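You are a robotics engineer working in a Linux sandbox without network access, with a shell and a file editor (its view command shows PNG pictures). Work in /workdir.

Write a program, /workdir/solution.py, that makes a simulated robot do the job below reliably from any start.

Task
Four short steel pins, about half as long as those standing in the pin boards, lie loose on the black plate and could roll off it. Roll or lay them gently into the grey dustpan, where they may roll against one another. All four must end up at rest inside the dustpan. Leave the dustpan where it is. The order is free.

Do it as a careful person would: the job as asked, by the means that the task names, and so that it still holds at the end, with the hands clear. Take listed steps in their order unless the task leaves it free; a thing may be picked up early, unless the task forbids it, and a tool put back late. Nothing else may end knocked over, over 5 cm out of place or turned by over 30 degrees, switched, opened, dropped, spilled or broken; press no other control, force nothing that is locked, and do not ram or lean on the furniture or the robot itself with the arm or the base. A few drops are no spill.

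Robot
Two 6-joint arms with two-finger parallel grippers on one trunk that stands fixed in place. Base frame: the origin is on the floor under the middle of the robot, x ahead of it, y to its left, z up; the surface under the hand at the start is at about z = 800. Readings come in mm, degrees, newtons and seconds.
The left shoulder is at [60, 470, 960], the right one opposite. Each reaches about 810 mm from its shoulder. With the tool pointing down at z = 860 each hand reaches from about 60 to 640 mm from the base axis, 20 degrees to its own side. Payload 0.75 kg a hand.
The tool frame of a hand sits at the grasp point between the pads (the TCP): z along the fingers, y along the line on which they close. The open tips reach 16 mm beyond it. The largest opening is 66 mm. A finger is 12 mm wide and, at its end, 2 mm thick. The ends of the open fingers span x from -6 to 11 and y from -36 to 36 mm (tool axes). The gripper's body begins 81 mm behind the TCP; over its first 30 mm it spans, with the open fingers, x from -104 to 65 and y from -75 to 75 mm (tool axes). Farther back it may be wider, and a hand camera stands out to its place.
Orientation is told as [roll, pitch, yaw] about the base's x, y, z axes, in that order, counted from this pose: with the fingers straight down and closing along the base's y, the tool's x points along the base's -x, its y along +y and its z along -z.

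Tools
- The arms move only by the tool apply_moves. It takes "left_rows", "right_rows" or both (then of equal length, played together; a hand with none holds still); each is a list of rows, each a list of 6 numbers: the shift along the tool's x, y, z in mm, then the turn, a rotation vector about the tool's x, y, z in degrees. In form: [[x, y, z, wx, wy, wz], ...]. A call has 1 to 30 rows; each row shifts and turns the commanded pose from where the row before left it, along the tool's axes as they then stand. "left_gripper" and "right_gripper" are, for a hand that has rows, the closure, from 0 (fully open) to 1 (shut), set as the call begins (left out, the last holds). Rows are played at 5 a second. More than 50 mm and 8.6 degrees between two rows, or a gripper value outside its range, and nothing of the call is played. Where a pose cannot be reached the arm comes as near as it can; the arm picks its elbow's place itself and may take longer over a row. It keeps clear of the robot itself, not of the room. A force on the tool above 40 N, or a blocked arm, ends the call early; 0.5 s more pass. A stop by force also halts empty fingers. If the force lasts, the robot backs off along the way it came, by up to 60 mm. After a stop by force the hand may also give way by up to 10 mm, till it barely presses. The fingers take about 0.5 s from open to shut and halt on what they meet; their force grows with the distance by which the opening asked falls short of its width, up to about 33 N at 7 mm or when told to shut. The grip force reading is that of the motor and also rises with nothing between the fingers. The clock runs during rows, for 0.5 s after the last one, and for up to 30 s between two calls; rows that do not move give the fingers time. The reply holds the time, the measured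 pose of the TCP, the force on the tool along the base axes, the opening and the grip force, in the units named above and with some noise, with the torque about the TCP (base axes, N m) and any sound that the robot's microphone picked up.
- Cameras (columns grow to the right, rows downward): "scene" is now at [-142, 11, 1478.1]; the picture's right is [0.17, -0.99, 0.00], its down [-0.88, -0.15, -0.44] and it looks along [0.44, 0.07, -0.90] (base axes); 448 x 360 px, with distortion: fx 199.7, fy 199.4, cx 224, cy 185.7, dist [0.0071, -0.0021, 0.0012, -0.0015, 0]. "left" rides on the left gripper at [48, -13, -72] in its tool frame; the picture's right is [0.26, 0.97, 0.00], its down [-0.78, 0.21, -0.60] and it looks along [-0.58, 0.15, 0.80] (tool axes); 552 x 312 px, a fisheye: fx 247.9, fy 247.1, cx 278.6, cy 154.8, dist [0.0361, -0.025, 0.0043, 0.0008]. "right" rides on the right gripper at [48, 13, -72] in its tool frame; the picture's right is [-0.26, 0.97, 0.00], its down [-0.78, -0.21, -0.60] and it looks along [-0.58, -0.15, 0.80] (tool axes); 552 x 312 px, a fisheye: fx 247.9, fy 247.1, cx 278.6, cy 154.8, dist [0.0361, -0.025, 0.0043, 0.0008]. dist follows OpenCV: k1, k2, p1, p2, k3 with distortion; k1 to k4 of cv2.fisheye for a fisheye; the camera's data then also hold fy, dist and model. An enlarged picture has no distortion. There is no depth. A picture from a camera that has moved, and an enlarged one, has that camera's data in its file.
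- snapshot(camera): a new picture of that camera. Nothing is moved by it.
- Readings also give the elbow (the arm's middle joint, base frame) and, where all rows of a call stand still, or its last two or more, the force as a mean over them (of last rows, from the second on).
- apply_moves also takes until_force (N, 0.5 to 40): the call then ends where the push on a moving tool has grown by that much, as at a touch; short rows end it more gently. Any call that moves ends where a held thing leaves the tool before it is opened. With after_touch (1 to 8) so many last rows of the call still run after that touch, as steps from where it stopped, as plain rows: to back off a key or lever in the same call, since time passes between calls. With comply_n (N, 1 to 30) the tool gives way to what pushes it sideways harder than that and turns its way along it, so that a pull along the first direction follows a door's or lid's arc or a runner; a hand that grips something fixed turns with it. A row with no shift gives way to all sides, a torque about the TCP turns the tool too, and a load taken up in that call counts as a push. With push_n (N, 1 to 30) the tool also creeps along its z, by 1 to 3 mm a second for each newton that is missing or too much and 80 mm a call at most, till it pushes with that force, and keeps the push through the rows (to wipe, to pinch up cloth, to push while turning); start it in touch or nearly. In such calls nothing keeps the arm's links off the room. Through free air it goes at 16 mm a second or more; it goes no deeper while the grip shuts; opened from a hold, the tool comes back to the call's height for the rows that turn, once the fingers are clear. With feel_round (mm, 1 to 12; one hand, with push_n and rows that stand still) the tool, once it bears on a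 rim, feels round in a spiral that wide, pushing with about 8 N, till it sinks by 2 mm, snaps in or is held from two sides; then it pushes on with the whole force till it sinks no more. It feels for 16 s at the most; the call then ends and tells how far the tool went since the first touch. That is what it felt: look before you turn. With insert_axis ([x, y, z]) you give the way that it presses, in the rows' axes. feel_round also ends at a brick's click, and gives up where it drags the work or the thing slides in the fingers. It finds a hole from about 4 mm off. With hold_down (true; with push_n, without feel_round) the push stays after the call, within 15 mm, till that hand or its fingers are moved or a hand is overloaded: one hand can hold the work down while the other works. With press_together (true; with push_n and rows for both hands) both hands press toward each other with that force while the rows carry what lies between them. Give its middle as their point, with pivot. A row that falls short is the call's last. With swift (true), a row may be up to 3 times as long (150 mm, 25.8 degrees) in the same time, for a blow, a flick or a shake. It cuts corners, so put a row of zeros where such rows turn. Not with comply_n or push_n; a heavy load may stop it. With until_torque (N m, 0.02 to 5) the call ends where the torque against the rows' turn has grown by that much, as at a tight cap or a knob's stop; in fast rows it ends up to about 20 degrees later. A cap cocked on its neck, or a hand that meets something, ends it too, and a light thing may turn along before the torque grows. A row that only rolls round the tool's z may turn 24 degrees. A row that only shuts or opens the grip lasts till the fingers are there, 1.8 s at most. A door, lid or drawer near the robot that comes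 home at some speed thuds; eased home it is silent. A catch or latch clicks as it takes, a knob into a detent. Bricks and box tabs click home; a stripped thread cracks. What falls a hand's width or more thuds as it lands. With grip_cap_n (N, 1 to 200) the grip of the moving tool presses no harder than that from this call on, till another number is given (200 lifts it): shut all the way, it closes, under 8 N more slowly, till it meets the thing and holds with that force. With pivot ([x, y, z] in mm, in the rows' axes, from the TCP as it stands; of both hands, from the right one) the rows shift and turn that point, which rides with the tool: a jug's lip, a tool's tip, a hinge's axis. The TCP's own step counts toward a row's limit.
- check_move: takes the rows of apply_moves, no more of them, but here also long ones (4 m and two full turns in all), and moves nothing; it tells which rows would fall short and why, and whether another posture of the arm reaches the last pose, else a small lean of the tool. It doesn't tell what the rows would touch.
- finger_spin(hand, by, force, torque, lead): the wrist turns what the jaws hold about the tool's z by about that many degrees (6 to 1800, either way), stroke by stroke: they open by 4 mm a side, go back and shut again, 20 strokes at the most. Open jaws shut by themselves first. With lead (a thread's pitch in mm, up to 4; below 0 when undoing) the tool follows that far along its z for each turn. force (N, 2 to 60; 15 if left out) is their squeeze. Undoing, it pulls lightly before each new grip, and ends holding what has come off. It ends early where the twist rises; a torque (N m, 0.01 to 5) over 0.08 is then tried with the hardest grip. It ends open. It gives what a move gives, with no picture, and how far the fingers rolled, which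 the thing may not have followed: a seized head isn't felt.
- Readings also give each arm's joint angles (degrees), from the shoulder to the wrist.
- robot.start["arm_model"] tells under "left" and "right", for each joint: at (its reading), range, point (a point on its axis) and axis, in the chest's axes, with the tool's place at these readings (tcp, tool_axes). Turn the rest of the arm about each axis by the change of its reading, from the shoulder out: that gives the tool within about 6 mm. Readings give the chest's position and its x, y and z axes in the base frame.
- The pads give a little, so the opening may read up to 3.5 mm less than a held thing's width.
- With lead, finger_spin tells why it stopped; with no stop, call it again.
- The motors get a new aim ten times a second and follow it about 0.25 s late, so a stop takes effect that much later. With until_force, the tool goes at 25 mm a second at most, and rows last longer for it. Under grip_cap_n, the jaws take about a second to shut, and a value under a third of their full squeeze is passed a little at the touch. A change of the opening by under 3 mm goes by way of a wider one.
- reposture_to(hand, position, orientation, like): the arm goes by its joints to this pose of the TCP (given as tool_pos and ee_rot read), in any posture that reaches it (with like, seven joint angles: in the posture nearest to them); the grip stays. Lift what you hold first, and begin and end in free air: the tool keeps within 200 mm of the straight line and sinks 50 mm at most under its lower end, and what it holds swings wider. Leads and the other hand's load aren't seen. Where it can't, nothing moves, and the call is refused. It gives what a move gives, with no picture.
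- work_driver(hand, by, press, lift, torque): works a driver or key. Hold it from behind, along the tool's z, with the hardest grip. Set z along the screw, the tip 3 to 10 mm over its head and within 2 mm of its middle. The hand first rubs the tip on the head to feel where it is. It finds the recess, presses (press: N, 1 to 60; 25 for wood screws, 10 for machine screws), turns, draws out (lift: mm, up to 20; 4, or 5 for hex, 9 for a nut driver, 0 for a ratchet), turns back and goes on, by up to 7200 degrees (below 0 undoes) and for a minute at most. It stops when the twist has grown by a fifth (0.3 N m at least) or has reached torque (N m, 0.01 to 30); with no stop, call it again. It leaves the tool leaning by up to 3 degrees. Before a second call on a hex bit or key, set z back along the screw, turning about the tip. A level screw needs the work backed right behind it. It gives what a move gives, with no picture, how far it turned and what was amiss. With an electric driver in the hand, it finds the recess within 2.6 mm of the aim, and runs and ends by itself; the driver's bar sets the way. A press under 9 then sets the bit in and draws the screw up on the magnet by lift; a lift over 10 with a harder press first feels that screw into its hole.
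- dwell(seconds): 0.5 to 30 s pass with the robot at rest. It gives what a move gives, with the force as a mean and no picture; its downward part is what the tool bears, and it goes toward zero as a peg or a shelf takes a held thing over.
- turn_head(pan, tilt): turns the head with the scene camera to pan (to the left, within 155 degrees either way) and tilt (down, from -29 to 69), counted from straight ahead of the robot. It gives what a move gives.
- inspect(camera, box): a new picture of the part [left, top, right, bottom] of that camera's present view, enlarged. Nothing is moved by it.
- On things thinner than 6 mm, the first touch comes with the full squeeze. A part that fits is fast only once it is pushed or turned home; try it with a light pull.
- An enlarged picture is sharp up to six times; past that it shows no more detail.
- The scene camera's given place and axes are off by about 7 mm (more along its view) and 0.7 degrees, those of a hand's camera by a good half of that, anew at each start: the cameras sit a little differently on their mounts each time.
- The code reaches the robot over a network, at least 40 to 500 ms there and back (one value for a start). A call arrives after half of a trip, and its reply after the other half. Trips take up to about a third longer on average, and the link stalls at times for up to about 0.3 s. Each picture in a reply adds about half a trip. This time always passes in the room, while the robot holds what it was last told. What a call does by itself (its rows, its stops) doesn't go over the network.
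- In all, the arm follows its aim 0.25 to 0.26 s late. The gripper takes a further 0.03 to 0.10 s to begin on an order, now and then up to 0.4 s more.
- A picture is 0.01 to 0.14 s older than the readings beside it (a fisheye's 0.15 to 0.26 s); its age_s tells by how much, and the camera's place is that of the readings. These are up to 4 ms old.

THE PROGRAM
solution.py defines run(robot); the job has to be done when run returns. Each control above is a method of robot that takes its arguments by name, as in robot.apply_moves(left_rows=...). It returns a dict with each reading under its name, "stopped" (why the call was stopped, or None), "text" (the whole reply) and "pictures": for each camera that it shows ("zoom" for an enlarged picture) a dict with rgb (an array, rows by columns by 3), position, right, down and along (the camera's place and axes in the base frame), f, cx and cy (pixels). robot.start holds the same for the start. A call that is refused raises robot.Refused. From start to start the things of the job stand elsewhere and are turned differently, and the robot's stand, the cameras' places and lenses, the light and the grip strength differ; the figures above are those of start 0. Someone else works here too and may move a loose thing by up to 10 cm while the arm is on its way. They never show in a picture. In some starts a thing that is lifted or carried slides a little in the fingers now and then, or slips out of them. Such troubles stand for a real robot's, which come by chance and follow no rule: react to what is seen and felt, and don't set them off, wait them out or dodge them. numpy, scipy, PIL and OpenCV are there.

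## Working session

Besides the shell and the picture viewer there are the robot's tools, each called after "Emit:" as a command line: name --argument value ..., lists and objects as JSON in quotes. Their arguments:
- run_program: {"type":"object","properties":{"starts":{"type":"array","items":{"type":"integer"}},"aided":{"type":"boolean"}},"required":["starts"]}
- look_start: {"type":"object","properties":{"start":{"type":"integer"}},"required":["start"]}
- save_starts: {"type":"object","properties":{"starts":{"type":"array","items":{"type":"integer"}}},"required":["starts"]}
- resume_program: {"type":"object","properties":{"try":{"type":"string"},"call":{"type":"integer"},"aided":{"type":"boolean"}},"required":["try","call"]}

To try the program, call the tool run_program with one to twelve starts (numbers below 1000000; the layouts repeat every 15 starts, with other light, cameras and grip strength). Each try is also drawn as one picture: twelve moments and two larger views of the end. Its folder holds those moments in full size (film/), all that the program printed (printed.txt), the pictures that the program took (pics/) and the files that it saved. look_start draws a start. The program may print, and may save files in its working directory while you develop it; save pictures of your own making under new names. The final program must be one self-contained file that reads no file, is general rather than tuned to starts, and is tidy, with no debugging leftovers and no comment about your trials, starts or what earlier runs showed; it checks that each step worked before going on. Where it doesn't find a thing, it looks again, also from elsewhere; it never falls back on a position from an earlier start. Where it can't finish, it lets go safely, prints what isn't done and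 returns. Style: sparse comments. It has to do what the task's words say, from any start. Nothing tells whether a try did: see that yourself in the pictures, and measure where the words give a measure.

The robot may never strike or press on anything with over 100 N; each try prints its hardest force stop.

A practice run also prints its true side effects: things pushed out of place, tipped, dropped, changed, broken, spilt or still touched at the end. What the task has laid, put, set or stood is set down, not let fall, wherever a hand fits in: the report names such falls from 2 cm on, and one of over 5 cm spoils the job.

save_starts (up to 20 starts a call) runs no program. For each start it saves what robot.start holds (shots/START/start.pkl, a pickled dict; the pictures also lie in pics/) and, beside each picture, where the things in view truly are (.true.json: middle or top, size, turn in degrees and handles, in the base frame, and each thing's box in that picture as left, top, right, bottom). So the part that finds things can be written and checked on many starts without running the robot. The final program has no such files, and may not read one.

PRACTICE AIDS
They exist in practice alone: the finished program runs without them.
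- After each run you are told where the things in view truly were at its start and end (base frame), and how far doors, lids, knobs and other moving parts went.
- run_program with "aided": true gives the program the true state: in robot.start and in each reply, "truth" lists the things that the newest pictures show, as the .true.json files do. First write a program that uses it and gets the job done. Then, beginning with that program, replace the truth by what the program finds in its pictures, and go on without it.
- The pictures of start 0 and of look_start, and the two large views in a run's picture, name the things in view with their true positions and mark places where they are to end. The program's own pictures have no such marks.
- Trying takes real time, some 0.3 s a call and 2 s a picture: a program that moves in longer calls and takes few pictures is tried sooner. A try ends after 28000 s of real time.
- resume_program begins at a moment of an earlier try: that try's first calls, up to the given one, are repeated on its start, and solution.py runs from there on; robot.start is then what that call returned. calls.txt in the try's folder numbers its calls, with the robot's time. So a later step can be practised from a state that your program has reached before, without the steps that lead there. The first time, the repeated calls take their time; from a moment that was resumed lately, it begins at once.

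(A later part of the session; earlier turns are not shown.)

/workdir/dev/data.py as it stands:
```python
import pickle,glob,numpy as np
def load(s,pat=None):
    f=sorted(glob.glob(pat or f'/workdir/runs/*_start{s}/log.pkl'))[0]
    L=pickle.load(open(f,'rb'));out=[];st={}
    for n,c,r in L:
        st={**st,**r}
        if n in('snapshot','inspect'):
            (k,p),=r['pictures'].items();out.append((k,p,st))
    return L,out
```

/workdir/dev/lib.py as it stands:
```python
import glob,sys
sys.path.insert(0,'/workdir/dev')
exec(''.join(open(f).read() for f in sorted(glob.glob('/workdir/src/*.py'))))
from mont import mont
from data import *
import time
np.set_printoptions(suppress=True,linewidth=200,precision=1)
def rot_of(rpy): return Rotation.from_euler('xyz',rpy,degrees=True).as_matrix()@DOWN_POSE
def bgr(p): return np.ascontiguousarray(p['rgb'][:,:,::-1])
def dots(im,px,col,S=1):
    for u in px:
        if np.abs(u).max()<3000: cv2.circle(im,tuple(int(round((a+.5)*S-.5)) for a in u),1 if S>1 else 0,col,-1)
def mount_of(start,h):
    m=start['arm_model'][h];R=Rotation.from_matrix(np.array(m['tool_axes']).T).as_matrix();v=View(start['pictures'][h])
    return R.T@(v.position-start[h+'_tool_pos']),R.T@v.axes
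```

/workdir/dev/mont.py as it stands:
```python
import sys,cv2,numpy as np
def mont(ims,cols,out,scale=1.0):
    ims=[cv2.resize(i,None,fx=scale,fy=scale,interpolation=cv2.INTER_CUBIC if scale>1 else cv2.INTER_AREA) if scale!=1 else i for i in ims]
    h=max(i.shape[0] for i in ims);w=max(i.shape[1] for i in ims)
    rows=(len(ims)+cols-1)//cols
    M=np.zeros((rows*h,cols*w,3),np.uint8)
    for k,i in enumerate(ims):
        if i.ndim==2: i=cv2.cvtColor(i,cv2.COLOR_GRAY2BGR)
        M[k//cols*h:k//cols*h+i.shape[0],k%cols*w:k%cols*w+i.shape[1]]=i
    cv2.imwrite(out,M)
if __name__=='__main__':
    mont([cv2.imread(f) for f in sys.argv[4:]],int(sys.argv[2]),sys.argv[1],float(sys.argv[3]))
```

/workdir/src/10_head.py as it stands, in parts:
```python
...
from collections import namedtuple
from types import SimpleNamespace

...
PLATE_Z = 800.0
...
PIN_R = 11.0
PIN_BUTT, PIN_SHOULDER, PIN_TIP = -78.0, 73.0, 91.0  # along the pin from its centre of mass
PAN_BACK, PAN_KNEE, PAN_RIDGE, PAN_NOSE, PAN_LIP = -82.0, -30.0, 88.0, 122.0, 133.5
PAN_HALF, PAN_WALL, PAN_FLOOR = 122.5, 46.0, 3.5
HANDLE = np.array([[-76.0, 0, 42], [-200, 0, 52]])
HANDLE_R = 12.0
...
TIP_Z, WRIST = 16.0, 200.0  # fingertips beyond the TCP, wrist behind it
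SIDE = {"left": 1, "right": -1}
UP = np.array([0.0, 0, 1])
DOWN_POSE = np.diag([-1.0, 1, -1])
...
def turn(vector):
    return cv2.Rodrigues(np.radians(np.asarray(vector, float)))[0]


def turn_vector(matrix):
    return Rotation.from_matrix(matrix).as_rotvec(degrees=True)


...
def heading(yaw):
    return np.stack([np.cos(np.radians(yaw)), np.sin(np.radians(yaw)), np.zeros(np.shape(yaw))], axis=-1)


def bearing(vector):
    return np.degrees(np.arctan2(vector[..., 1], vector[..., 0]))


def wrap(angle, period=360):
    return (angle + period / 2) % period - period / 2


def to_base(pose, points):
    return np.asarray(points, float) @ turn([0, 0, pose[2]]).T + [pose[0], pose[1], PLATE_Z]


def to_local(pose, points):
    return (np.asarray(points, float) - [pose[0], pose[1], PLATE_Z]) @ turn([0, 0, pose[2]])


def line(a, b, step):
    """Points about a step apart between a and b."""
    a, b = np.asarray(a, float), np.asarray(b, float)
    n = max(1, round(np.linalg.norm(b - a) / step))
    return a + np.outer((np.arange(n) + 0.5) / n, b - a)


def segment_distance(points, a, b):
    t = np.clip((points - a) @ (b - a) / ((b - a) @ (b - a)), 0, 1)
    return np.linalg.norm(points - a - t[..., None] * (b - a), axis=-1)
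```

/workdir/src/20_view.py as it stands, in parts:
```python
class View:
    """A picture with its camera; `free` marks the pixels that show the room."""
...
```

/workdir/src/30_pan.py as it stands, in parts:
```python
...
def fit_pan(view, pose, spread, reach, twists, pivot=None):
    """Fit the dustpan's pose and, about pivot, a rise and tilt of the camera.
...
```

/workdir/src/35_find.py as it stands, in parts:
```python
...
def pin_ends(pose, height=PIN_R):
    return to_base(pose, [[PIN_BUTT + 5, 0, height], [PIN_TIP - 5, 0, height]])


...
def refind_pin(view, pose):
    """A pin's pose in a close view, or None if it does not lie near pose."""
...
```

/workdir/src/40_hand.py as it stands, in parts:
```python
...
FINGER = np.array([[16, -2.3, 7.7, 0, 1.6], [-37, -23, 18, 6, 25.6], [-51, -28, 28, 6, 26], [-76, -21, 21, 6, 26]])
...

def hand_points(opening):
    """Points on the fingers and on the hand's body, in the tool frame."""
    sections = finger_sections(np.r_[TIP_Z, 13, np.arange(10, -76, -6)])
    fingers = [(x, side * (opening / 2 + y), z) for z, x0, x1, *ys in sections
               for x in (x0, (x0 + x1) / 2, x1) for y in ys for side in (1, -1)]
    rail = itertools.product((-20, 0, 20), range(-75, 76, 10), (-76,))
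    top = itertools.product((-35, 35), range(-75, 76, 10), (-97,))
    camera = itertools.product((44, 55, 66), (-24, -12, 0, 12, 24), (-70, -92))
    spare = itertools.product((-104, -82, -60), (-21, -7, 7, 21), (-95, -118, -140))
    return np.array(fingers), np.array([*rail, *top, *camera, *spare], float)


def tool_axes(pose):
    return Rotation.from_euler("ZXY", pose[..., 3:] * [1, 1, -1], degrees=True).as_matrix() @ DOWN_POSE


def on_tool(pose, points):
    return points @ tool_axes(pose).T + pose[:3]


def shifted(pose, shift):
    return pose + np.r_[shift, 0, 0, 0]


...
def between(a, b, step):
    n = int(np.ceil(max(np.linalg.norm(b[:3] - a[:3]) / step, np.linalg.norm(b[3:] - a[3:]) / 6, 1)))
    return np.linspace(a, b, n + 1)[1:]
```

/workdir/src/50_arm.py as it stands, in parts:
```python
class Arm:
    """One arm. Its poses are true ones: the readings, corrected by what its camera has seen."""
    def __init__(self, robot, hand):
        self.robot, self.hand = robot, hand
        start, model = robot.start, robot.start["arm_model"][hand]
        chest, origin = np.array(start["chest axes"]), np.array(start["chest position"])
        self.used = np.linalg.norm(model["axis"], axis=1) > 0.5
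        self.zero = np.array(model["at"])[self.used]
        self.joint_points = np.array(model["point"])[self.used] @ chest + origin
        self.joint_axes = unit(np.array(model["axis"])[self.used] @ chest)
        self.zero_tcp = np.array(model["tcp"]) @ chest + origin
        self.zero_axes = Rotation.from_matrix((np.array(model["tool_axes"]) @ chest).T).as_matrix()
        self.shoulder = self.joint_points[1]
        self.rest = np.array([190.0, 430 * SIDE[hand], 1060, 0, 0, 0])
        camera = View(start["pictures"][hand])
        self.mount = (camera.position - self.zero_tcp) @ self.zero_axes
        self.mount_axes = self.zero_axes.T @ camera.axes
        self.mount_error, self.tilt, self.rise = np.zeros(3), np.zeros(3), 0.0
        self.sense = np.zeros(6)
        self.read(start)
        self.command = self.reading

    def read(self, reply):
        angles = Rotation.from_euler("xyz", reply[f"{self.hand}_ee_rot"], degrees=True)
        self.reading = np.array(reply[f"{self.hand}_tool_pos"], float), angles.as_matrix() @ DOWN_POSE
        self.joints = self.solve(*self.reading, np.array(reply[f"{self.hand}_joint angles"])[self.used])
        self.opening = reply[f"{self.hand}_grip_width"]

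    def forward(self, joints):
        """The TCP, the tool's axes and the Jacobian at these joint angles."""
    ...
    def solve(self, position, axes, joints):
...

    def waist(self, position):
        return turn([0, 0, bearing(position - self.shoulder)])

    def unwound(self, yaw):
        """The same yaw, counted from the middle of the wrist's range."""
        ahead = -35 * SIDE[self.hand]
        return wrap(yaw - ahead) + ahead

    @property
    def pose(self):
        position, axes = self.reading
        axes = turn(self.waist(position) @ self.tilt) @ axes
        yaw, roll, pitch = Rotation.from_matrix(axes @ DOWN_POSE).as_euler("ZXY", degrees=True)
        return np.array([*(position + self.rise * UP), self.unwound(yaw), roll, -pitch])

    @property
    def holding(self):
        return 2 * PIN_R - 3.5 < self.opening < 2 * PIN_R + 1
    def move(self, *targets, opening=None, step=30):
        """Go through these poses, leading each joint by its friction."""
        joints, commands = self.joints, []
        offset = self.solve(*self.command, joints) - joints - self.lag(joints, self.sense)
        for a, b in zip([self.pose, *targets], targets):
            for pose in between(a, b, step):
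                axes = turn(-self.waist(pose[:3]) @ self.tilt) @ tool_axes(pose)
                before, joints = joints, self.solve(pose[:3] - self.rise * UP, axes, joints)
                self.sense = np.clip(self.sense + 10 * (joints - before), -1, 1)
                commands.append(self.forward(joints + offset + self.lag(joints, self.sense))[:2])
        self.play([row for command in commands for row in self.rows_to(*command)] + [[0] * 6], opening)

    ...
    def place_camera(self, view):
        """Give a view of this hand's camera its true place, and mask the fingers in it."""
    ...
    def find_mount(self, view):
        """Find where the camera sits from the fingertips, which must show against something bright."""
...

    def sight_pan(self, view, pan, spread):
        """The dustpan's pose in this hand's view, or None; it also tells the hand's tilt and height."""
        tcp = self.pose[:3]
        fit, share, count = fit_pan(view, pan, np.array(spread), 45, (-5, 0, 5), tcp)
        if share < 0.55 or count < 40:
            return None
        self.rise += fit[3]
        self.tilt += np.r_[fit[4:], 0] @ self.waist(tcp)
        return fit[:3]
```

View /workdir/dev/m1.png

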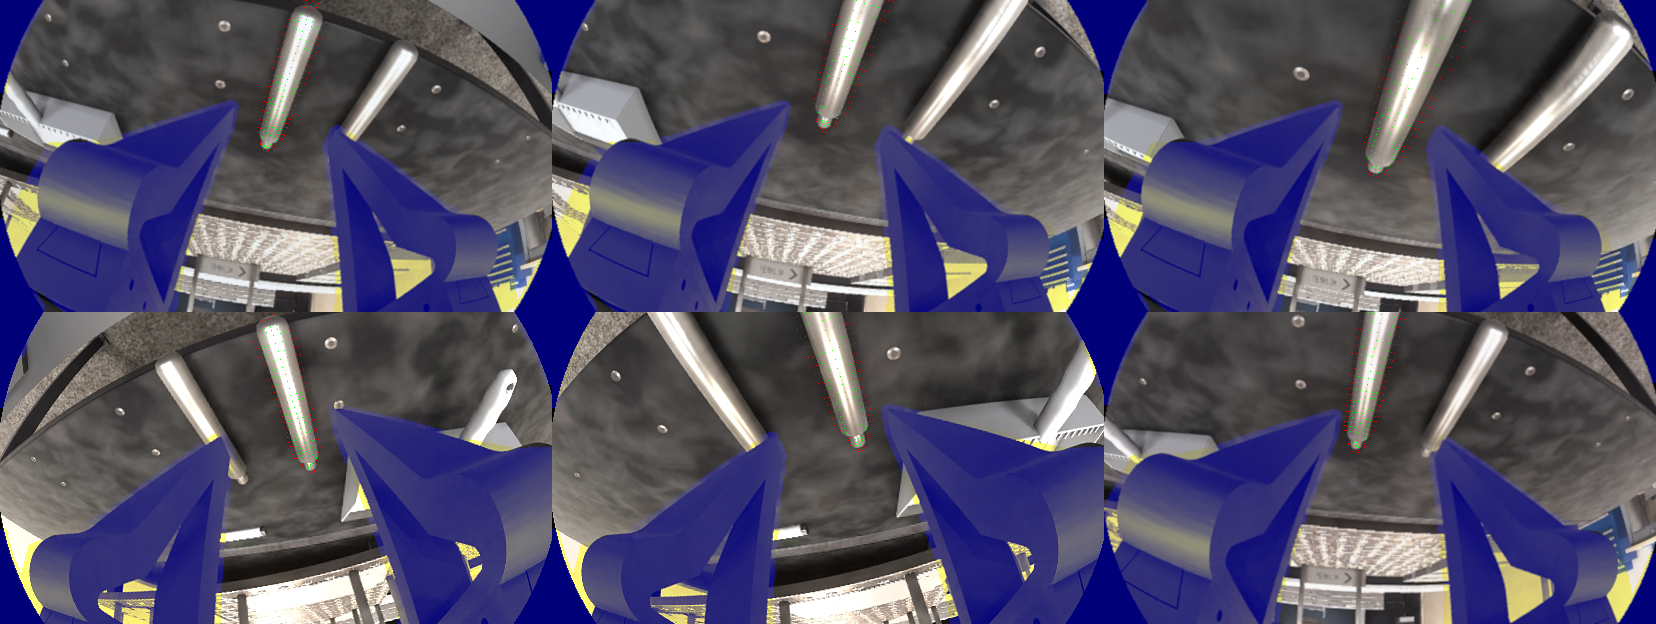

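```bash
cd /workdir && cat > dev/b5.py <<'E'
exec(open('dev/lib.py').read())
class Fake: pass
D=[]
for s in range(15,30):
    L,o=load(s);P=[t for t in L[0][2]['truth'] if 'top' in t][0];pose=np.array([*P['top'][:2],P['yaw']])
    for h in SIDE:
        rb=Fake();rb.start=L[0][2];a=Arm(rb,h);xs=[x for x in o if x[0]==h]
        k,p,st=xs[1];a.read(st);v=View(p);ok=a.find_mount(v);rec=[]
        for k,p,st in (xs[1],xs[-1]):
            a.read(st);v=a.place_camera(View(p));t=a.pose[:3]
            x,sh,n=fit_pan(v,pose,np.array([10,10,5,6,4,4]),45,[-5,0,5],pivot=t)
            Rz=turn([0,0,pose[2]-x[2]]);dR=Rz@turn([x[4],x[5],0]);tt=Rz@(t+x[3]*UP-[x[0],x[1],0])+[pose[0],pose[1],0]
            J=a.forward(a.joints)[2].copy();J[:3]*=np.pi/180
            rec.append(dict(e=np.r_[tt-t,turn_vector(dR)],J=J,sh=sh,n=n,W=a.waist(t),R=a.reading[1],q=a.joints))
        pins=[]
        for k,p,st in xs[2:4]:
            a.read(st);a.tilt=rec[0]['e'][3:]@rec[0]['W'];a.rise=rec[0]['e'][2]
            v=a.place_camera(View(p));T=np.array([[t['centre'][0]-6,t['centre'][1],0] for t in st['truth'] if t['name'].startswith('short')])
            t=T[np.linalg.norm(T[:,:2]-[350,150*SIDE[h]],axis=1).argmin()];f=refind_pin(v,t)
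            J=a.forward(a.joints)[2].copy();J[:3]*=np.pi/180
            pins.append(dict(t=t,f=f,J=J,tcp=a.pose[:3],eye=v.position,applied=np.r_[0,0,a.rise,a.waist(a.pose[:3])@a.tilt]))
        D.append((s,h,rec,pins))
pickle.dump(D,open('dev/b5.pkl','wb'))
E
python3 dev/b5.py; cat > dev/b6.py <<'E'
exec(open('dev/lib.py').read())
D=pickle.load(open('dev/b5.pkl','rb'));np.set_printoptions(precision=2)
res={k:[] for k in('none','waist','tool','joint','jointori')};Q=[]
def pin_err(p,e):
    # predicted apparent error of the pin if the true error is e
    d=e-p['applied'];out=[]
    for s in (80,):
        X=to_base(p['t'],[s,0,11]);Y=turn(-d[3:])@(X-p['tcp']-d[:3])+p['tcp'];r=Y-p['eye'];out.append((p['eye']+r*(811-p['eye'][2])/r[2]-X)[0])
    X=to_base(p['t'],[0,0,11]);Y=turn(-d[3:])@(X-p['tcp']-d[:3])+p['tcp'];r=Y-p['eye']
    return np.r_[out[0],(p['eye']+r*(811-p['eye'][2])/r[2]-X)[1],-d[5]]
pr={k:[] for k in res}
for s,h,(a,b),pins in D:
    dq=np.linalg.solve(a['J'],a['e']);Q.append(dq)
    Jo=a['J'][2:];Pq=np.diag([1,1,1,1,1,1.]);dq2=Pq@Jo.T@np.linalg.solve(Jo@Pq@Jo.T+np.diag([4,.1,.1,.3]),a['e'][2:])
    for p in pins[1:]:
        if p['f'] is not None:
            o=p['f']-p['t'];pr['waist'].append(o);pr['joint'].append(o-pin_err(p,p['J']@dq));pr['jointori'].append(o-pin_err(p,p['J']@dq2));pr['none'].append(o-pin_err(p,np.zeros(6)))
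    if b['sh']<0.7 or b['n']<70: continue
    res['none'].append(b['e']);res['waist'].append(b['e']-np.r_[a['e'][:3],b['W']@a['W'].T@a['e'][3:]]);res['tool'].append(b['e']-np.r_[a['e'][:3],b['R']@a['R'].T@a['e'][3:]]);res['joint'].append(b['e']-b['J']@dq);res['jointori'].append(b['e']-b['J']@dq2)
for k in res: print(k,len(res[k]),np.sqrt(np.mean(np.square(res[k]),axis=0)),'pin',np.sqrt(np.mean(np.square(pr[k]),axis=0)) if pr[k] else '')
print(np.mean(Q,axis=0),np.std(Q,axis=0));print(np.corrcoef(np.array(Q).T))
E
python3 dev/b6.py
```

```text
none 27 [3.5  3.46 3.36 2.35 1.76 2.19] pin [7.47 5.84 2.77]
waist 27 [4.4  3.29 2.96 1.01 0.83 0.77] pin [5.53 4.97 1.  ]
tool 27 [4.4  3.29 2.96 2.6  1.42 0.8 ] pin 
joint 27 [4.62 3.52 2.8  0.63 0.73 0.44] pin [5.03 2.64 0.64]
jointori 27 [10.15  9.09  2.77  0.86  0.66  0.47] pin [8.36 6.71 0.56]
[-0.52  0.46 -0.74  1.04  0.88 -0.84] [1.11 0.97 1.66 2.71 2.13 2.33]
[[ 1.    0.15 -0.08 -0.93 -0.18  0.42]
 [ 0.15  1.   -0.96 -0.44  0.91 -0.35]
 [-0.08 -0.96  1.    0.35 -0.95  0.35]
 [-0.93 -0.44  0.35  1.   -0.11 -0.2 ]
 [-0.18  0.91 -0.95 -0.11  1.   -0.44]
 [ 0.42 -0.35  0.35 -0.2  -0.44  1.  ]]
```

```bash
cd /workdir && cat >> dev/b6.py <<'E'
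print()
for sq,sx in((2.5,3),(2.5,1.5),(1.5,3),(4,3),(4,1)):
    r1=[];r2=[]
    for s,h,(a,b),pins in D:
        J=a['J'];e=a['e']*[0,0,1,1,1,1]
        dq=sq**2*J.T@np.linalg.solve(sq**2*J@J.T+np.diag(np.square([sx,sx,1,.2,.2,.3])),e)
        for p in pins[1:]:
            if p['f'] is not None: r2.append(p['f']-p['t']-pin_err(p,p['J']@dq))
        if b['sh']>0.7 and b['n']>70: r1.append(b['e']-b['J']@dq)
    print(sq,sx,np.sqrt(np.mean(np.square(r1),axis=0)),np.mean(r1,axis=0),np.sqrt(np.mean(np.square(r2),axis=0)),np.mean(r2,axis=0))
E
python3 dev/b6.py | tail -5
```

```text
2.5 3 [4.45 2.67 2.96 0.65 0.71 0.4 ] [-0.52 -0.36 -0.14  0.1  -0.13  0.13] [4.13 3.21 0.61] [-1.69  0.81  0.03]
2.5 1.5 [4.37 2.64 2.98 0.64 0.71 0.41] [-0.95 -0.36 -0.1   0.1  -0.12  0.14] [4.51 3.66 0.62] [-1.22  0.83  0.04]
1.5 3 [4.76 3.21 2.9  0.68 0.69 0.39] [ 0.14 -0.27 -0.16  0.09 -0.13  0.12] [4.39 3.1  0.6 ] [-2.23  0.67  0.04]
4 3 [4.39 2.61 2.99 0.64 0.71 0.41] [-0.86 -0.36 -0.13  0.1  -0.13  0.14] [4.44 3.52 0.62] [-1.34  0.82  0.03]
4 1 [4.38 2.75 3.01 0.64 0.71 0.42] [-1.11 -0.33 -0.11  0.1  -0.12  0.15] [4.97 3.93 0.63] [-1.03  0.79  0.04]
```

```bash
cd /workdir && python3 - <<'E'
s=open('src/50_arm.py').read()
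def rep(a,b):
    global s
    assert s.count(a)==1,a
    s=s.replace(a,b)
rep('''        self.mount_error, self.tilt, self.rise = np.zeros(3), np.zeros(3), 0.0
        self.sense = np.zeros(6)
''','''        self.mount_error, self.joint_error, self.sense = np.zeros(3), np.zeros(6), np.zeros(6)
''')
rep('''    def waist(self, position):
        return turn([0, 0, bearing(position - self.shoulder)])

''','')
rep('''        position, axes = self.reading
        axes = turn(self.waist(position) @ self.tilt) @ axes
''','''        position, axes, _ = self.forward(self.joints + self.joint_error)
''')
rep("[*(position + self.rise * UP), self.unwound(yaw), roll, -pitch]","[*position, self.unwound(yaw), roll, -pitch]")
rep('''                axes = turn(-self.waist(pose[:3]) @ self.tilt) @ tool_axes(pose)
                before, joints = joints, self.solve(pose[:3] - self.rise * UP, axes, joints)
''','''                before = joints
                joints = self.solve(pose[:3], tool_axes(pose), joints + self.joint_error) - self.joint_error
''')
a=s.index('    def sight_pan')
s=s[:a]+'''    def correct(self, error):
        """Take a seen error of the hand's pose (shift, turn) into the joints' errors."""
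        jacobian = self.forward(self.joints)[2] * np.repeat([np.radians(1), 1], 3)[:, None]
        noise = np.diag(np.square([1.2, 1.2, 0.4, 0.08, 0.08, 0.12]))
        self.joint_error += jacobian.T @ np.linalg.solve(jacobian @ jacobian.T + noise, error)

    def sight_pan(self, view, pan, spread):
        """The dustpan's pose as this hand sees it, or None. It also corrects the hand's pose."""
        before = self.pose[:3]
        fit, share, count = fit_pan(view, pan, np.array(spread), 45, (-5, 0, 5), before)
        if share < 0.55 or count < 40:
            return None
        twist = pan[2] - fit[2] if abs(pan[2] - fit[2]) < 10 else 0
        self.correct([0, 0, *fit[3:], twist])
        centre = self.pose[:3] + turn([0, 0, twist]) @ (to_base(fit, [0, 0, 0]) - before)
        return np.array([*centre[:2], fit[2] + twist])


'''
rep('''        self.reading = np.array(reply[f"{self.hand}_tool_pos"], float), angles.as_matrix() @ DOWN_POSE
        self.joints = self.solve(*self.reading, np.array(reply[f"{self.hand}_joint angles"])[self.used])
''','''        joints = np.array(reply[f"{self.hand}_joint angles"])[self.used]
        self.joints = self.solve(reply[f"{self.hand}_tool_pos"], angles.as_matrix() @ DOWN_POSE, joints)
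''')
s=s.replace("self.command = self.reading","self.command = self.forward(self.joints)[:2]")
rep('''    @property
    def pose(self):''','''    def stretch(self, poses):
        """The distance from the shoulder to the wrist."""
        return np.linalg.norm(poses[..., :3] - WRIST * tool_axes(poses)[..., 2] - self.shoulder, axis=-1)

    def strain(self, poses):
        """A cost for stretching, leaning and twisting; infinite out of reach."""
        stretch = self.stretch(poses)
        twist = np.abs(poses[..., 3] - bearing(poses[..., :3] - self.shoulder))
        cost = (np.maximum(stretch - 540, 0) / 14) ** 2 + (poses[..., 4] / 9) ** 2 + (twist / 70) ** 4
        return np.where((stretch < MOST_STRETCH) & (stretch > 200) & (twist < 150), cost, np.inf)

    @property
    def pose(self):''')
open('src/50_arm.py','w').write(s)
s=open('src/10_head.py').read()
s=s.replace("SIDE = {","MOST_STRETCH = 584.0\nSIDE = {")
open('src/10_head.py','w').write(s)
E
cat > src/60_plan.py <<'E'
# `hold` is the pin in the hand: the hand's pitch, the pin's centre of mass in the tool frame,
# and whether its tip points along the hand's yaw (1) or against it (-1).
Hold = namedtuple("Hold", "pitch centre sign")
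Grasp = namedtuple("Grasp", "cost pose opening hold")
Lay = namedtuple("Lay", "cost pose push")
RELEASE_OPENING = 29.0
PITCHES = (0, 10, 18, 26, 33)


def options(**choices):
    return SimpleNamespace(**dict(zip(choices, np.array(list(itertools.product(*choices.values())), float).T)))


def cheapest(costs, surcharge):
    """The index and sum of the least cost plus surcharge(index), which is never negative."""
    best, least = None, np.inf
    for i in np.argsort(costs):
        if costs[i] >= least:
            break
        total = costs[i] + surcharge(i)
        if total < least:
            best, least = i, total
    return best, least


def shortfall(gap, least, wanted):
    return np.inf if gap < least else (3 * max(wanted - gap, 0) / (wanted - least)) ** 2


def pan_gap(pan, points):
    """The least distance of points from the dustpan's walls, comb and handle."""
    local = to_local(pan, points)
    u, v, z = local[:, 0], np.abs(local[:, 1]), local[:, 2]
    top = np.interp(u, [PAN_KNEE, PAN_NOSE], [PAN_WALL, 3])
    side = [np.maximum(PAN_BACK - u, u - PAN_LIP), np.abs(v - PAN_HALF + 1.5) - 1.5, z - top]
    back = [np.maximum(PAN_BACK - u, u - PAN_COMB), v - PAN_HALF, z - PAN_WALL]
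    walls = np.linalg.norm(np.maximum([side, back], 0), axis=1).min()
    local[:, 2] = np.maximum(z, HANDLE[:, 2].mean())
    return min(walls, segment_distance(local, *HANDLE).min() - HANDLE_R)


def in_pan(pan, pin):
    u, v, _ = to_local(pan, to_base(pin, [0, 0, 0]))
    return PAN_BACK < u < PAN_NOSE and abs(v) < PAN_HALF


def ground(pan, pin):
    return PAN_FLOOR if in_pan(pan, pin) else 0.0


def pins_gap(pan, pins, points):
    spines = (pin_ends(pin, ground(pan, pin) + PIN_R) for pin in pins)
    return min((segment_distance(points, *ends).min() - PIN_R for ends in spines), default=np.inf)


def tip_depth(axes, opening):
    """How far the lowest corner of the fingertips lies below the TCP."""
    ups = axes[..., 2, :]
    return -TIP_Z * ups[..., 2] - np.minimum(*(x * ups[..., 0] for x in FINGER[0, 1:3])) \
        + (opening / 2 + FINGER[0, 4]) * np.abs(ups[..., 1])


def hold_at(pose, pin, height):
    """The hold on a pin that fingers at this pose have pulled into their middle."""
    centre = (to_base(pin, [0, 0, height]) - pose[:3]) @ tool_axes(pose)
    return Hold(pose[5], centre * [1, 0, 1], np.sign(heading(pose[3]) @ heading(pin[2])))


def held_pin(pose, hold):
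    """Points along the axis of the held pin."""
    return on_tool(pose, hold.centre) + np.outer(np.linspace(PIN_BUTT, PIN_TIP, 22) * hold.sign, heading(pose[3]))


def plan_grasp(arm, pan, pin, others, pitch):
    """The best way for this arm to grasp a pin at this pitch, or None."""
    o = options(flip=(0, 180), roll=(0, -10, 10, -20, 20), along=(0, -10, 10, -20, 20),
                near=(11, 6, 2, -2), far=(11, 6, 2, -2))
    opening = 2 * PIN_R + o.near + o.far
    poses = np.c_[np.zeros((len(o.flip), 3)), arm.unwound(pin[2] + o.flip), o.roll, np.full(len(o.flip), pitch)]
    axes = tool_axes(poses)
    floor = ground(pan, pin)
    aim = np.c_[np.full(len(poses), FINGER[0, 1:3].mean()), (o.near - o.far) / 2, np.zeros(len(poses))]
    poses[:, :3] = to_base(pin, np.outer(o.along, [1, 0, 0]) + (floor + PIN_R) * UP) - np.einsum("nij,nj->ni", axes, aim)
    poses[:, :3] += axes[:, :, 2] * ((PLATE_Z + floor + tip_depth(axes, opening) - poses[:, 2]) / axes[:, 2, 2])[:, None]
    costs = arm.strain(poses) + (o.along / 7) ** 2 + (o.roll / 9) ** 2 + ((11 - o.near) / 5) ** 2 + ((11 - o.far) / 5) ** 2
    costs[opening < 2 * PIN_R + 4] = np.inf

    def surcharge(i):
        fingers, body = (on_tool(poses[i], points) for points in hand_points(opening[i]))
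        tips = fingers[fingers[:, 2] < PLATE_Z + floor + PIN_R] * [1, 1, 0] + (PLATE_Z + floor + PIN_R) * UP
        return (shortfall(pan_gap(pan, np.vstack([fingers, body])), 2.5, 10)
                + shortfall(min(body[:, 2].min() - PLATE_Z, pins_gap(pan, [pin, *others], body)), 4, 10)
                + shortfall(pins_gap(pan, others, tips), -5, 5))

    i, cost = cheapest(costs, surcharge)
    return None if i is None else Grasp(cost, poses[i], opening[i], hold_at(poses[i], pin, floor + PIN_R))


def lay_poses(arm, hold, middles, yaws, rolls, floor):
    """Hand poses that bring the held pin's middle down to these places."""
    poses = np.c_[middles, arm.unwound(yaws), rolls, np.full(len(middles), hold.pitch)]
    axes = tool_axes(poses)
    poses[:, :3] += (floor + PIN_R) * UP - axes @ hold.centre - hold.sign * (PIN_BUTT + PIN_TIP) / 2 * heading(yaws)
    poses[:, 2] = np.maximum(poses[:, 2], PLATE_Z + floor + tip_depth(axes, RELEASE_OPENING))
    return poses


def plan_lay(arm, hold, pan, laid, to_come):
    """The best place in the dustpan, in front of the pins there, that leaves room for those to come."""
    o = options(u=range(-40, 61, 5), v=(0, -14, 14), flip=(90, -90), skew=(0, -8, 8), roll=range(-24, 25, 6))
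    poses = lay_poses(arm, hold, to_base(pan, np.c_[o.u, o.v, 0 * o.u]), pan[2] + o.flip + o.skew, o.roll, PAN_FLOOR)
    spines = [to_local(pan, line(*pin_ends(pin), 10)) for pin in laid]
    front = np.full(len(poses), -np.inf)
    for spine in spines:
        slope = np.tan(np.radians(o.skew))[:, None]
        front = np.maximum(front, (spine[:, 0] + (spine[:, 1] - o.v[:, None]) * slope).max(axis=1))
    push = np.maximum(front + LAY_PITCH - o.u, 0)
    costs = (arm.strain(poses) + (o.v / 14) ** 2 + (o.skew / 4) ** 2 + (push / 12) ** 2 + (o.u + 40) / 40
             + (np.maximum(o.u - LAST_SLOT + LAY_PITCH * to_come, 0) / 8) ** 2)
    costs[(o.u < PAN_BACK + 14 + 24 * len(laid) + 20) | (o.u + np.abs(o.skew) * 1.5 > 60) | (push > 45)] = np.inf
    fingers, body = hand_points(RELEASE_OPENING)

    def surcharge(i):
        hand = on_tool(poses[i], np.vstack([fingers, body]))
        return (shortfall(pan_gap(pan, hand), 5, 12)
                + shortfall(pins_gap(pan, laid, hand[len(fingers):]), 4, 10))

    i, cost = cheapest(costs, surcharge)
    if i is None:
        return None
    return Lay(cost, poses[i], np.maximum(front[i] + LAY_PITCH + 8 - o.u[i], 0) * heading(pan[2]))


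def plan_set_down(arm, hold, pan, others, spots, takers):
    """The best free spot on the plate from which one of the takers can pick the pin up."""
    o = options(spot=range(len(spots)), yaw=range(-60, 61, 15), roll=(0, -10, 10))
    poses = lay_poses(arm, hold, spots[o.spot.astype(int)], o.yaw, o.roll, 0)
    upright = poses * [1, 1, 1, 1, 0, 0]
    costs = arm.strain(poses) + np.min([taker.strain(upright) for taker in takers], axis=0) + (o.yaw / 25) ** 2
    points = np.vstack(hand_points(2 * PIN_R + 22))

    def surcharge(i):
        space = np.vstack([on_tool(poses[i], points), held_pin(poses[i], hold)])
        return shortfall(min(pan_gap(pan, space), pins_gap(pan, others, space)), 20, 40)

    i, cost = cheapest(costs, surcharge)
    return None if i is None else Lay(cost, poses[i], np.zeros(3))


def carry_height(start, goal, hold, pan, pins):
    """The lowest height of the TCP at which hand and pin pass over all that lies on the way."""
    points = np.vstack(hand_points(2 * PIN_R))
    path = [start, *between(start, goal, 15)]
    swept = np.vstack([np.vstack([on_tool(pose, points), held_pin(pose, hold) - PIN_R * UP]) - pose[2] * UP for pose in path])
    for z in PLATE_Z + np.arange(60, 130, 5):
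        if min(pan_gap(pan, swept + z * UP), pins_gap(pan, pins, swept + z * UP)) > 18:
            break
    return z


E
sed -i 's/^PAN_HALF, PAN_WALL, PAN_FLOOR = .*/PAN_HALF, PAN_WALL, PAN_FLOOR, PAN_COMB = 122.5, 46.0, 3.5, -68.0\nLAY_PITCH, LAST_SLOT = 31.0, 48.0/; s/^from types import SimpleNamespace/from functools import lru_cache\nfrom types import SimpleNamespace/' src/10_head.py
sed -i 's/^def hand_points/@lru_cache\ndef hand_points/' src/40_hand.py
cat > dev/b7.py <<'E'
exec(open('dev/lib.py').read())
class Fake: pass
for s in range(15,30):
    L,o=load(s);P=[t for t in L[0][2]['truth'] if 'top' in t][0];pan=np.array([*P['top'][:2],P['yaw']])
    T=[np.array([t['centre'][0]-6,t['centre'][1],0.]) for t in o[0][2]['truth'] if t['name'].startswith('short')]
    rb=Fake();rb.start=L[0][2];arms={h:Arm(rb,h) for h in SIDE}
    order=sorted(T,key=lambda p:(to_local(pan,arms['left' if p[1]>0 else 'right'].shoulder)[0],abs(p[1])));laid=[]
    print(s-15,pan);t0=time.time()
    for k,pin in enumerate(order):
        a=arms['left' if pin[1]>0 else 'right'];best=None
        for arm in (a,):
          for pitch in PITCHES:
            g=plan_grasp(arm,pan,pin,order[k+1:],pitch)
            l=g and plan_lay(arm,g.hold,pan,laid,3-k)
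            if l and(best is None or g.cost+l.cost+(pitch/14)**2<best[0]): best=(g.cost+l.cost+(pitch/14)**2,g,l)
        if not best:
            print('   ',a.hand,'none');u=[-20,-10,20,50][k];laid.append(np.array([*to_base(pan,[u,0,0])[:2],pan[2]+90]));pushv=0
            laid=[np.array([*to_base(pan,[min(to_local(pan,to_base(p,[0,0,0]))[0],u-31*(len(laid)-1-j)),0,0])[:2],p[2]]) for j,p in enumerate(laid)];continue
        c,g,l=best;mid=to_local(pan,held_pin(l.pose,g.hold).mean(axis=0))
        z=carry_height(g.pose,shifted(l.pose,l.push),g.hold,pan,order[k+1:]+laid)
        print('   ',a.hand[0],f'c{c:.0f} g{g.cost:.1f} w{g.opening} r{g.pose[4]} lay',l.pose[3:],mid,f'skew{wrap(l.pose[3]-pan[2]-90,180):.0f} push{np.linalg.norm(l.push):.0f} st{a.stretch(l.pose):.0f} z{z}')
        laid=[np.array([*to_base(pan,[min(to_local(pan,to_base(p,[0,0,0]))[0],mid[0]-31-22*(len(laid)-1-j)),0,0])[:2],p[2]]) for j,p in enumerate(laid)]
        laid.append(np.array([*on_tool(l.pose,g.hold.centre)[:2],l.pose[3]+(g.hold.sign<0)*180]))
    print(f'   {time.time()-t0:.1f}s')
E
python3 dev/b7.py
```

```text
0 [473. -88.  -5.]
    l c36 g0.1 w44.0 r0.0 lay [-95.  12.  33.] [-10.    0.   17.6] skew0 push0 st578 z885.0
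    l c22 g0.0 w44.0 r0.0 lay [-95.  18.  26.] [-5.  14.  18.9] skew0 push34 st573 z885.0
    r c3 g0.1 w44.0 r0.0 lay [85. -6. 10.] [20.   0.  16.1] skew0 push14 st536 z885.0
    r c5 g0.0 w44.0 r0.0 lay [85. -6. 10.] [45.   0.  16.1] skew0 push14 st554 z885.0
   0.4s
1 [420.  -5. 167.]
    r c7 g0.1 w44.0 r0.0 lay [ 77. -12.  10.] [-30.   -0.   17.6] skew0 push0 st550 z885.0
    r c3 g0.0 w44.0 r0.0 lay [77. -6. 10.] [-10.   -0.   16.1] skew0 push19 st550 z885.0
    l c3 g0.0 w44.0 r0.0 lay [-103.    6.   10.] [20.   0.  16.1] skew0 push9 st542 z870.0
    l c3 g0.0 w44.0 r0.0 lay [-103.    6.    0.] [50.  -0.  16.1] skew0 push9 st544 z865.0
   0.3s
2 [ 551. -114.    1.]
    r c13 g0.0 w44.0 r0.0 lay [91.  6. 18.] [-25.  -14.   16.1] skew0 push0 st562 z885.0
    r c5 g0.0 w44.0 r0.0 lay [91. -6. 18.] [-10.    0.   16.1] skew0 push24 st546 z885.0
    left none
    left none
   0.4s
3 [575. -26. -82.]
    l c74 g0.0 w44.0 r0.0 lay [  0. -24.  33.] [  5.  -14.   20.1] skew-8 push0 st579 z900.0
    l c47 g0.0 w44.0 r0.0 lay [  0. -24.  33.] [  5.  -14.   20.1] skew-8 push39 st579 z900.0
    r c13 g0.0 w44.0 r0.0 lay [ 8.  6. 33.] [ 25.  -14.   16.1] skew0 push29 st549 z860.0
    r c8 g0.0 w44.0 r0.0 lay [ 8.  6. 26.] [ 50.  -14.   16.1] skew0 push14 st553 z860.0
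   0.3s
4 [365. 140. 179.]
    r c17 g0.2 w44.0 r0.0 lay [ 89. -24.  26.] [-35.   14.   20.1] skew0 push0 st568 z885.0
    r c12 g0.1 w44.0 r0.0 lay [ 89. -12.  33.] [-10.   -0.   17.6] skew0 push14 st567 z885.0
    l c4 g1.3 w39.0 r0.0 lay [-91.   0.  10.] [15.  -0.  14.5] skew0 push14 st415 z880.0
    l c2 g0.0 w44.0 r0.0 lay [-91.   0.   0.] [45.  -0.  14.5] skew0 push9 st421 z880.0
   0.3s
5 [ 469.    3. -144.]
    l c9 g0.0 w44.0 r0.0 lay [-54.  12.  18.] [-30.  -14.   17.6] skew0 push0 st541 z890.0
    l c5 g0.0 w44.0 r0.0 lay [-54.   0.  18.] [-10.  -14.   14.5] skew0 push19 st543 z885.0
    r c7 g0.1 w44.0 r0.0 lay [126. -12.  10.] [20.   0.  17.6] skew0 push9 st559 z860.0
    r c5 g0.0 w44.0 r0.0 lay [126.  -6.  10.] [50.   0.  16.1] skew0 push9 st551 z860.0
   0.3s
6 [480.  86. 162.]
    r c22 g0.1 w44.0 r0.0 lay [ 72. -18.  33.] [-30.    0.   18.9] skew0 push0 st580 z885.0
    r c15 g0.0 w44.0 r0.0 lay [ 72. -18.  33.] [-5.  14.  18.9] skew0 push14 st558 z885.0
    l c3 g0.0 w44.0 r0.0 lay [-108.    6.    0.] [20.   0.  16.1] skew0 push14 st533 z865.0
    l c3 g0.0 w44.0 r0.0 lay [-108.    0.    0.] [50.  -0.  14.5] skew0 push9 st526 z860.0
   0.3s
7 [556.  57.  87.]
    right none
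    right none
    l c6 g0.1 w44.0 r0.0 lay [-3. -6. 26.] [20.  -0.  16.1] skew0 push9 st548 z860.0
    l c5 g0.0 w44.0 r0.0 lay [-3. -6. 18.] [50.   0.  16.1] skew0 push9 st552 z860.0
   0.3s
8 [536.  17. -27.]
    l c38 g0.1 w44.0 r0.0 lay [-117.   18.   18.] [-10.   14.   18.9] skew0 push0 st571 z885.0
    l c21 g0.0 w44.0 r0.0 lay [-117.   24.   10.] [ 0.   0.  20.1] skew0 push29 st568 z885.0
    r c13 g0.1 w44.0 r0.0 lay [ 63. -12.  33.] [20.   0.  17.6] skew0 push19 st566 z875.0
    r c14 g0.0 w44.0 r0.0 lay [63. -6. 33.] [ 45.  -14.   16.1] skew0 push14 st569 z870.0
   0.4s
9 [458.  66. 171.]
    r c14 g0.1 w44.0 r0.0 lay [ 81. -24.  26.] [-35.   14.   20.1] skew0 push0 st554 z885.0
    r c10 g0.0 w44.0 r0.0 lay [ 81. -12.  26.] [-10.   14.   17.6] skew0 push14 st560 z885.0
    l c2 g0.1 w44.0 r0.0 lay [-99.   6.   0.] [15.  -0.  16.1] skew0 push14 st539 z865.0
    l c2 g0.0 w44.0 r0.0 lay [-99.   0.   0.] [45.   0.  14.5] skew0 push9 st533 z865.0
   0.3s
10 [ 533.  -38. -105.]
    l c30 g0.0 w44.0 r0.0 lay [-15.  -6.  33.] [-15.   -0.   16.1] skew0 push0 st579 z895.0
    l c19 g0.0 w44.0 r0.0 lay [-15. -18.  33.] [-5.  -0.  18.9] skew0 push29 st565 z895.0
    r c7 g0.0 w44.0 r0.0 lay [-15.  12.  18.] [20.   0.  17.6] skew0 push14 st555 z860.0
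    r c5 g0.0 w44.0 r0.0 lay [-15.   6.  18.] [50.   0.  16.1] skew0 push9 st547 z860.0
   0.4s
11 [555.   3. -95.]
    l c27 g0.0 w44.0 r0.0 lay [-5. -6. 33.] [-15.   -0.   16.1] skew0 push0 st571 z895.0
    l c16 g0.0 w44.0 r0.0 lay [ -5. -12.  33.] [-5.  -0.  17.6] skew0 push29 st566 z900.0
    r c12 g0.0 w44.0 r0.0 lay [-5. 18. 26.] [ 20.  -14.   18.9] skew0 push14 st557 z860.0
    r c9 g0.0 w44.0 r0.0 lay [-5. 12. 26.] [ 50.  -14.   17.6] skew0 push9 st548 z860.0
   0.4s
12 [458. -45.  22.]
    r c11 g0.0 w44.0 r0.0 lay [112.   6.  18.] [-25.    0.   16.1] skew0 push0 st555 z885.0
    r c4 g0.0 w44.0 r0.0 lay [112.  -6.  10.] [-10.    0.   16.1] skew0 push24 st541 z885.0
    l c7 g0.1 w44.0 r0.0 lay [-68.   6.  26.] [15.  14.  16.1] skew0 push14 st547 z875.0
    l c8 g0.1 w44.0 r0.0 lay [-68.   6.  26.] [40.  14.  16.1] skew0 push14 st556 z865.0
   0.4s
13 [ 346. -108.  169.]
    r c7 g0.1 w44.0 r0.0 lay [ 79. -12.  10.] [-30.    0.   17.6] skew0 push0 st425 z885.0
    r c2 g0.0 w44.0 r0.0 lay [79.  0.  0.] [-10.    0.   14.5] skew0 push19 st467 z885.0
    l c6 g0.2 w44.0 r0.0 lay [-101.    6.   26.] [20.   0.  16.1] skew0 push9 st548 z875.0
    l c5 g0.1 w44.0 r0.0 lay [-101.    6.   18.] [50.  -0.  16.1] skew0 push9 st551 z870.0
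   0.4s
14 [507.  10.  -6.]
    l c20 g0.1 w44.0 r0.0 lay [-96.  -6.  26.] [-25.   14.   16.1] skew0 push0 st575 z885.0
    l c9 g0.0 w44.0 r0.0 lay [-96.  12.  18.] [-10.   14.   17.6] skew0 push24 st553 z885.0
    r c10 g0.1 w44.0 r0.0 lay [ 84. -12.  26.] [ 10.  -14.   17.6] skew0 push19 st555 z885.0
    r c12 g0.0 w44.0 r0.0 lay [ 84. -18.  26.] [ 30.  -14.   18.9] skew0 push19 st555 z880.0
   0.5s
```

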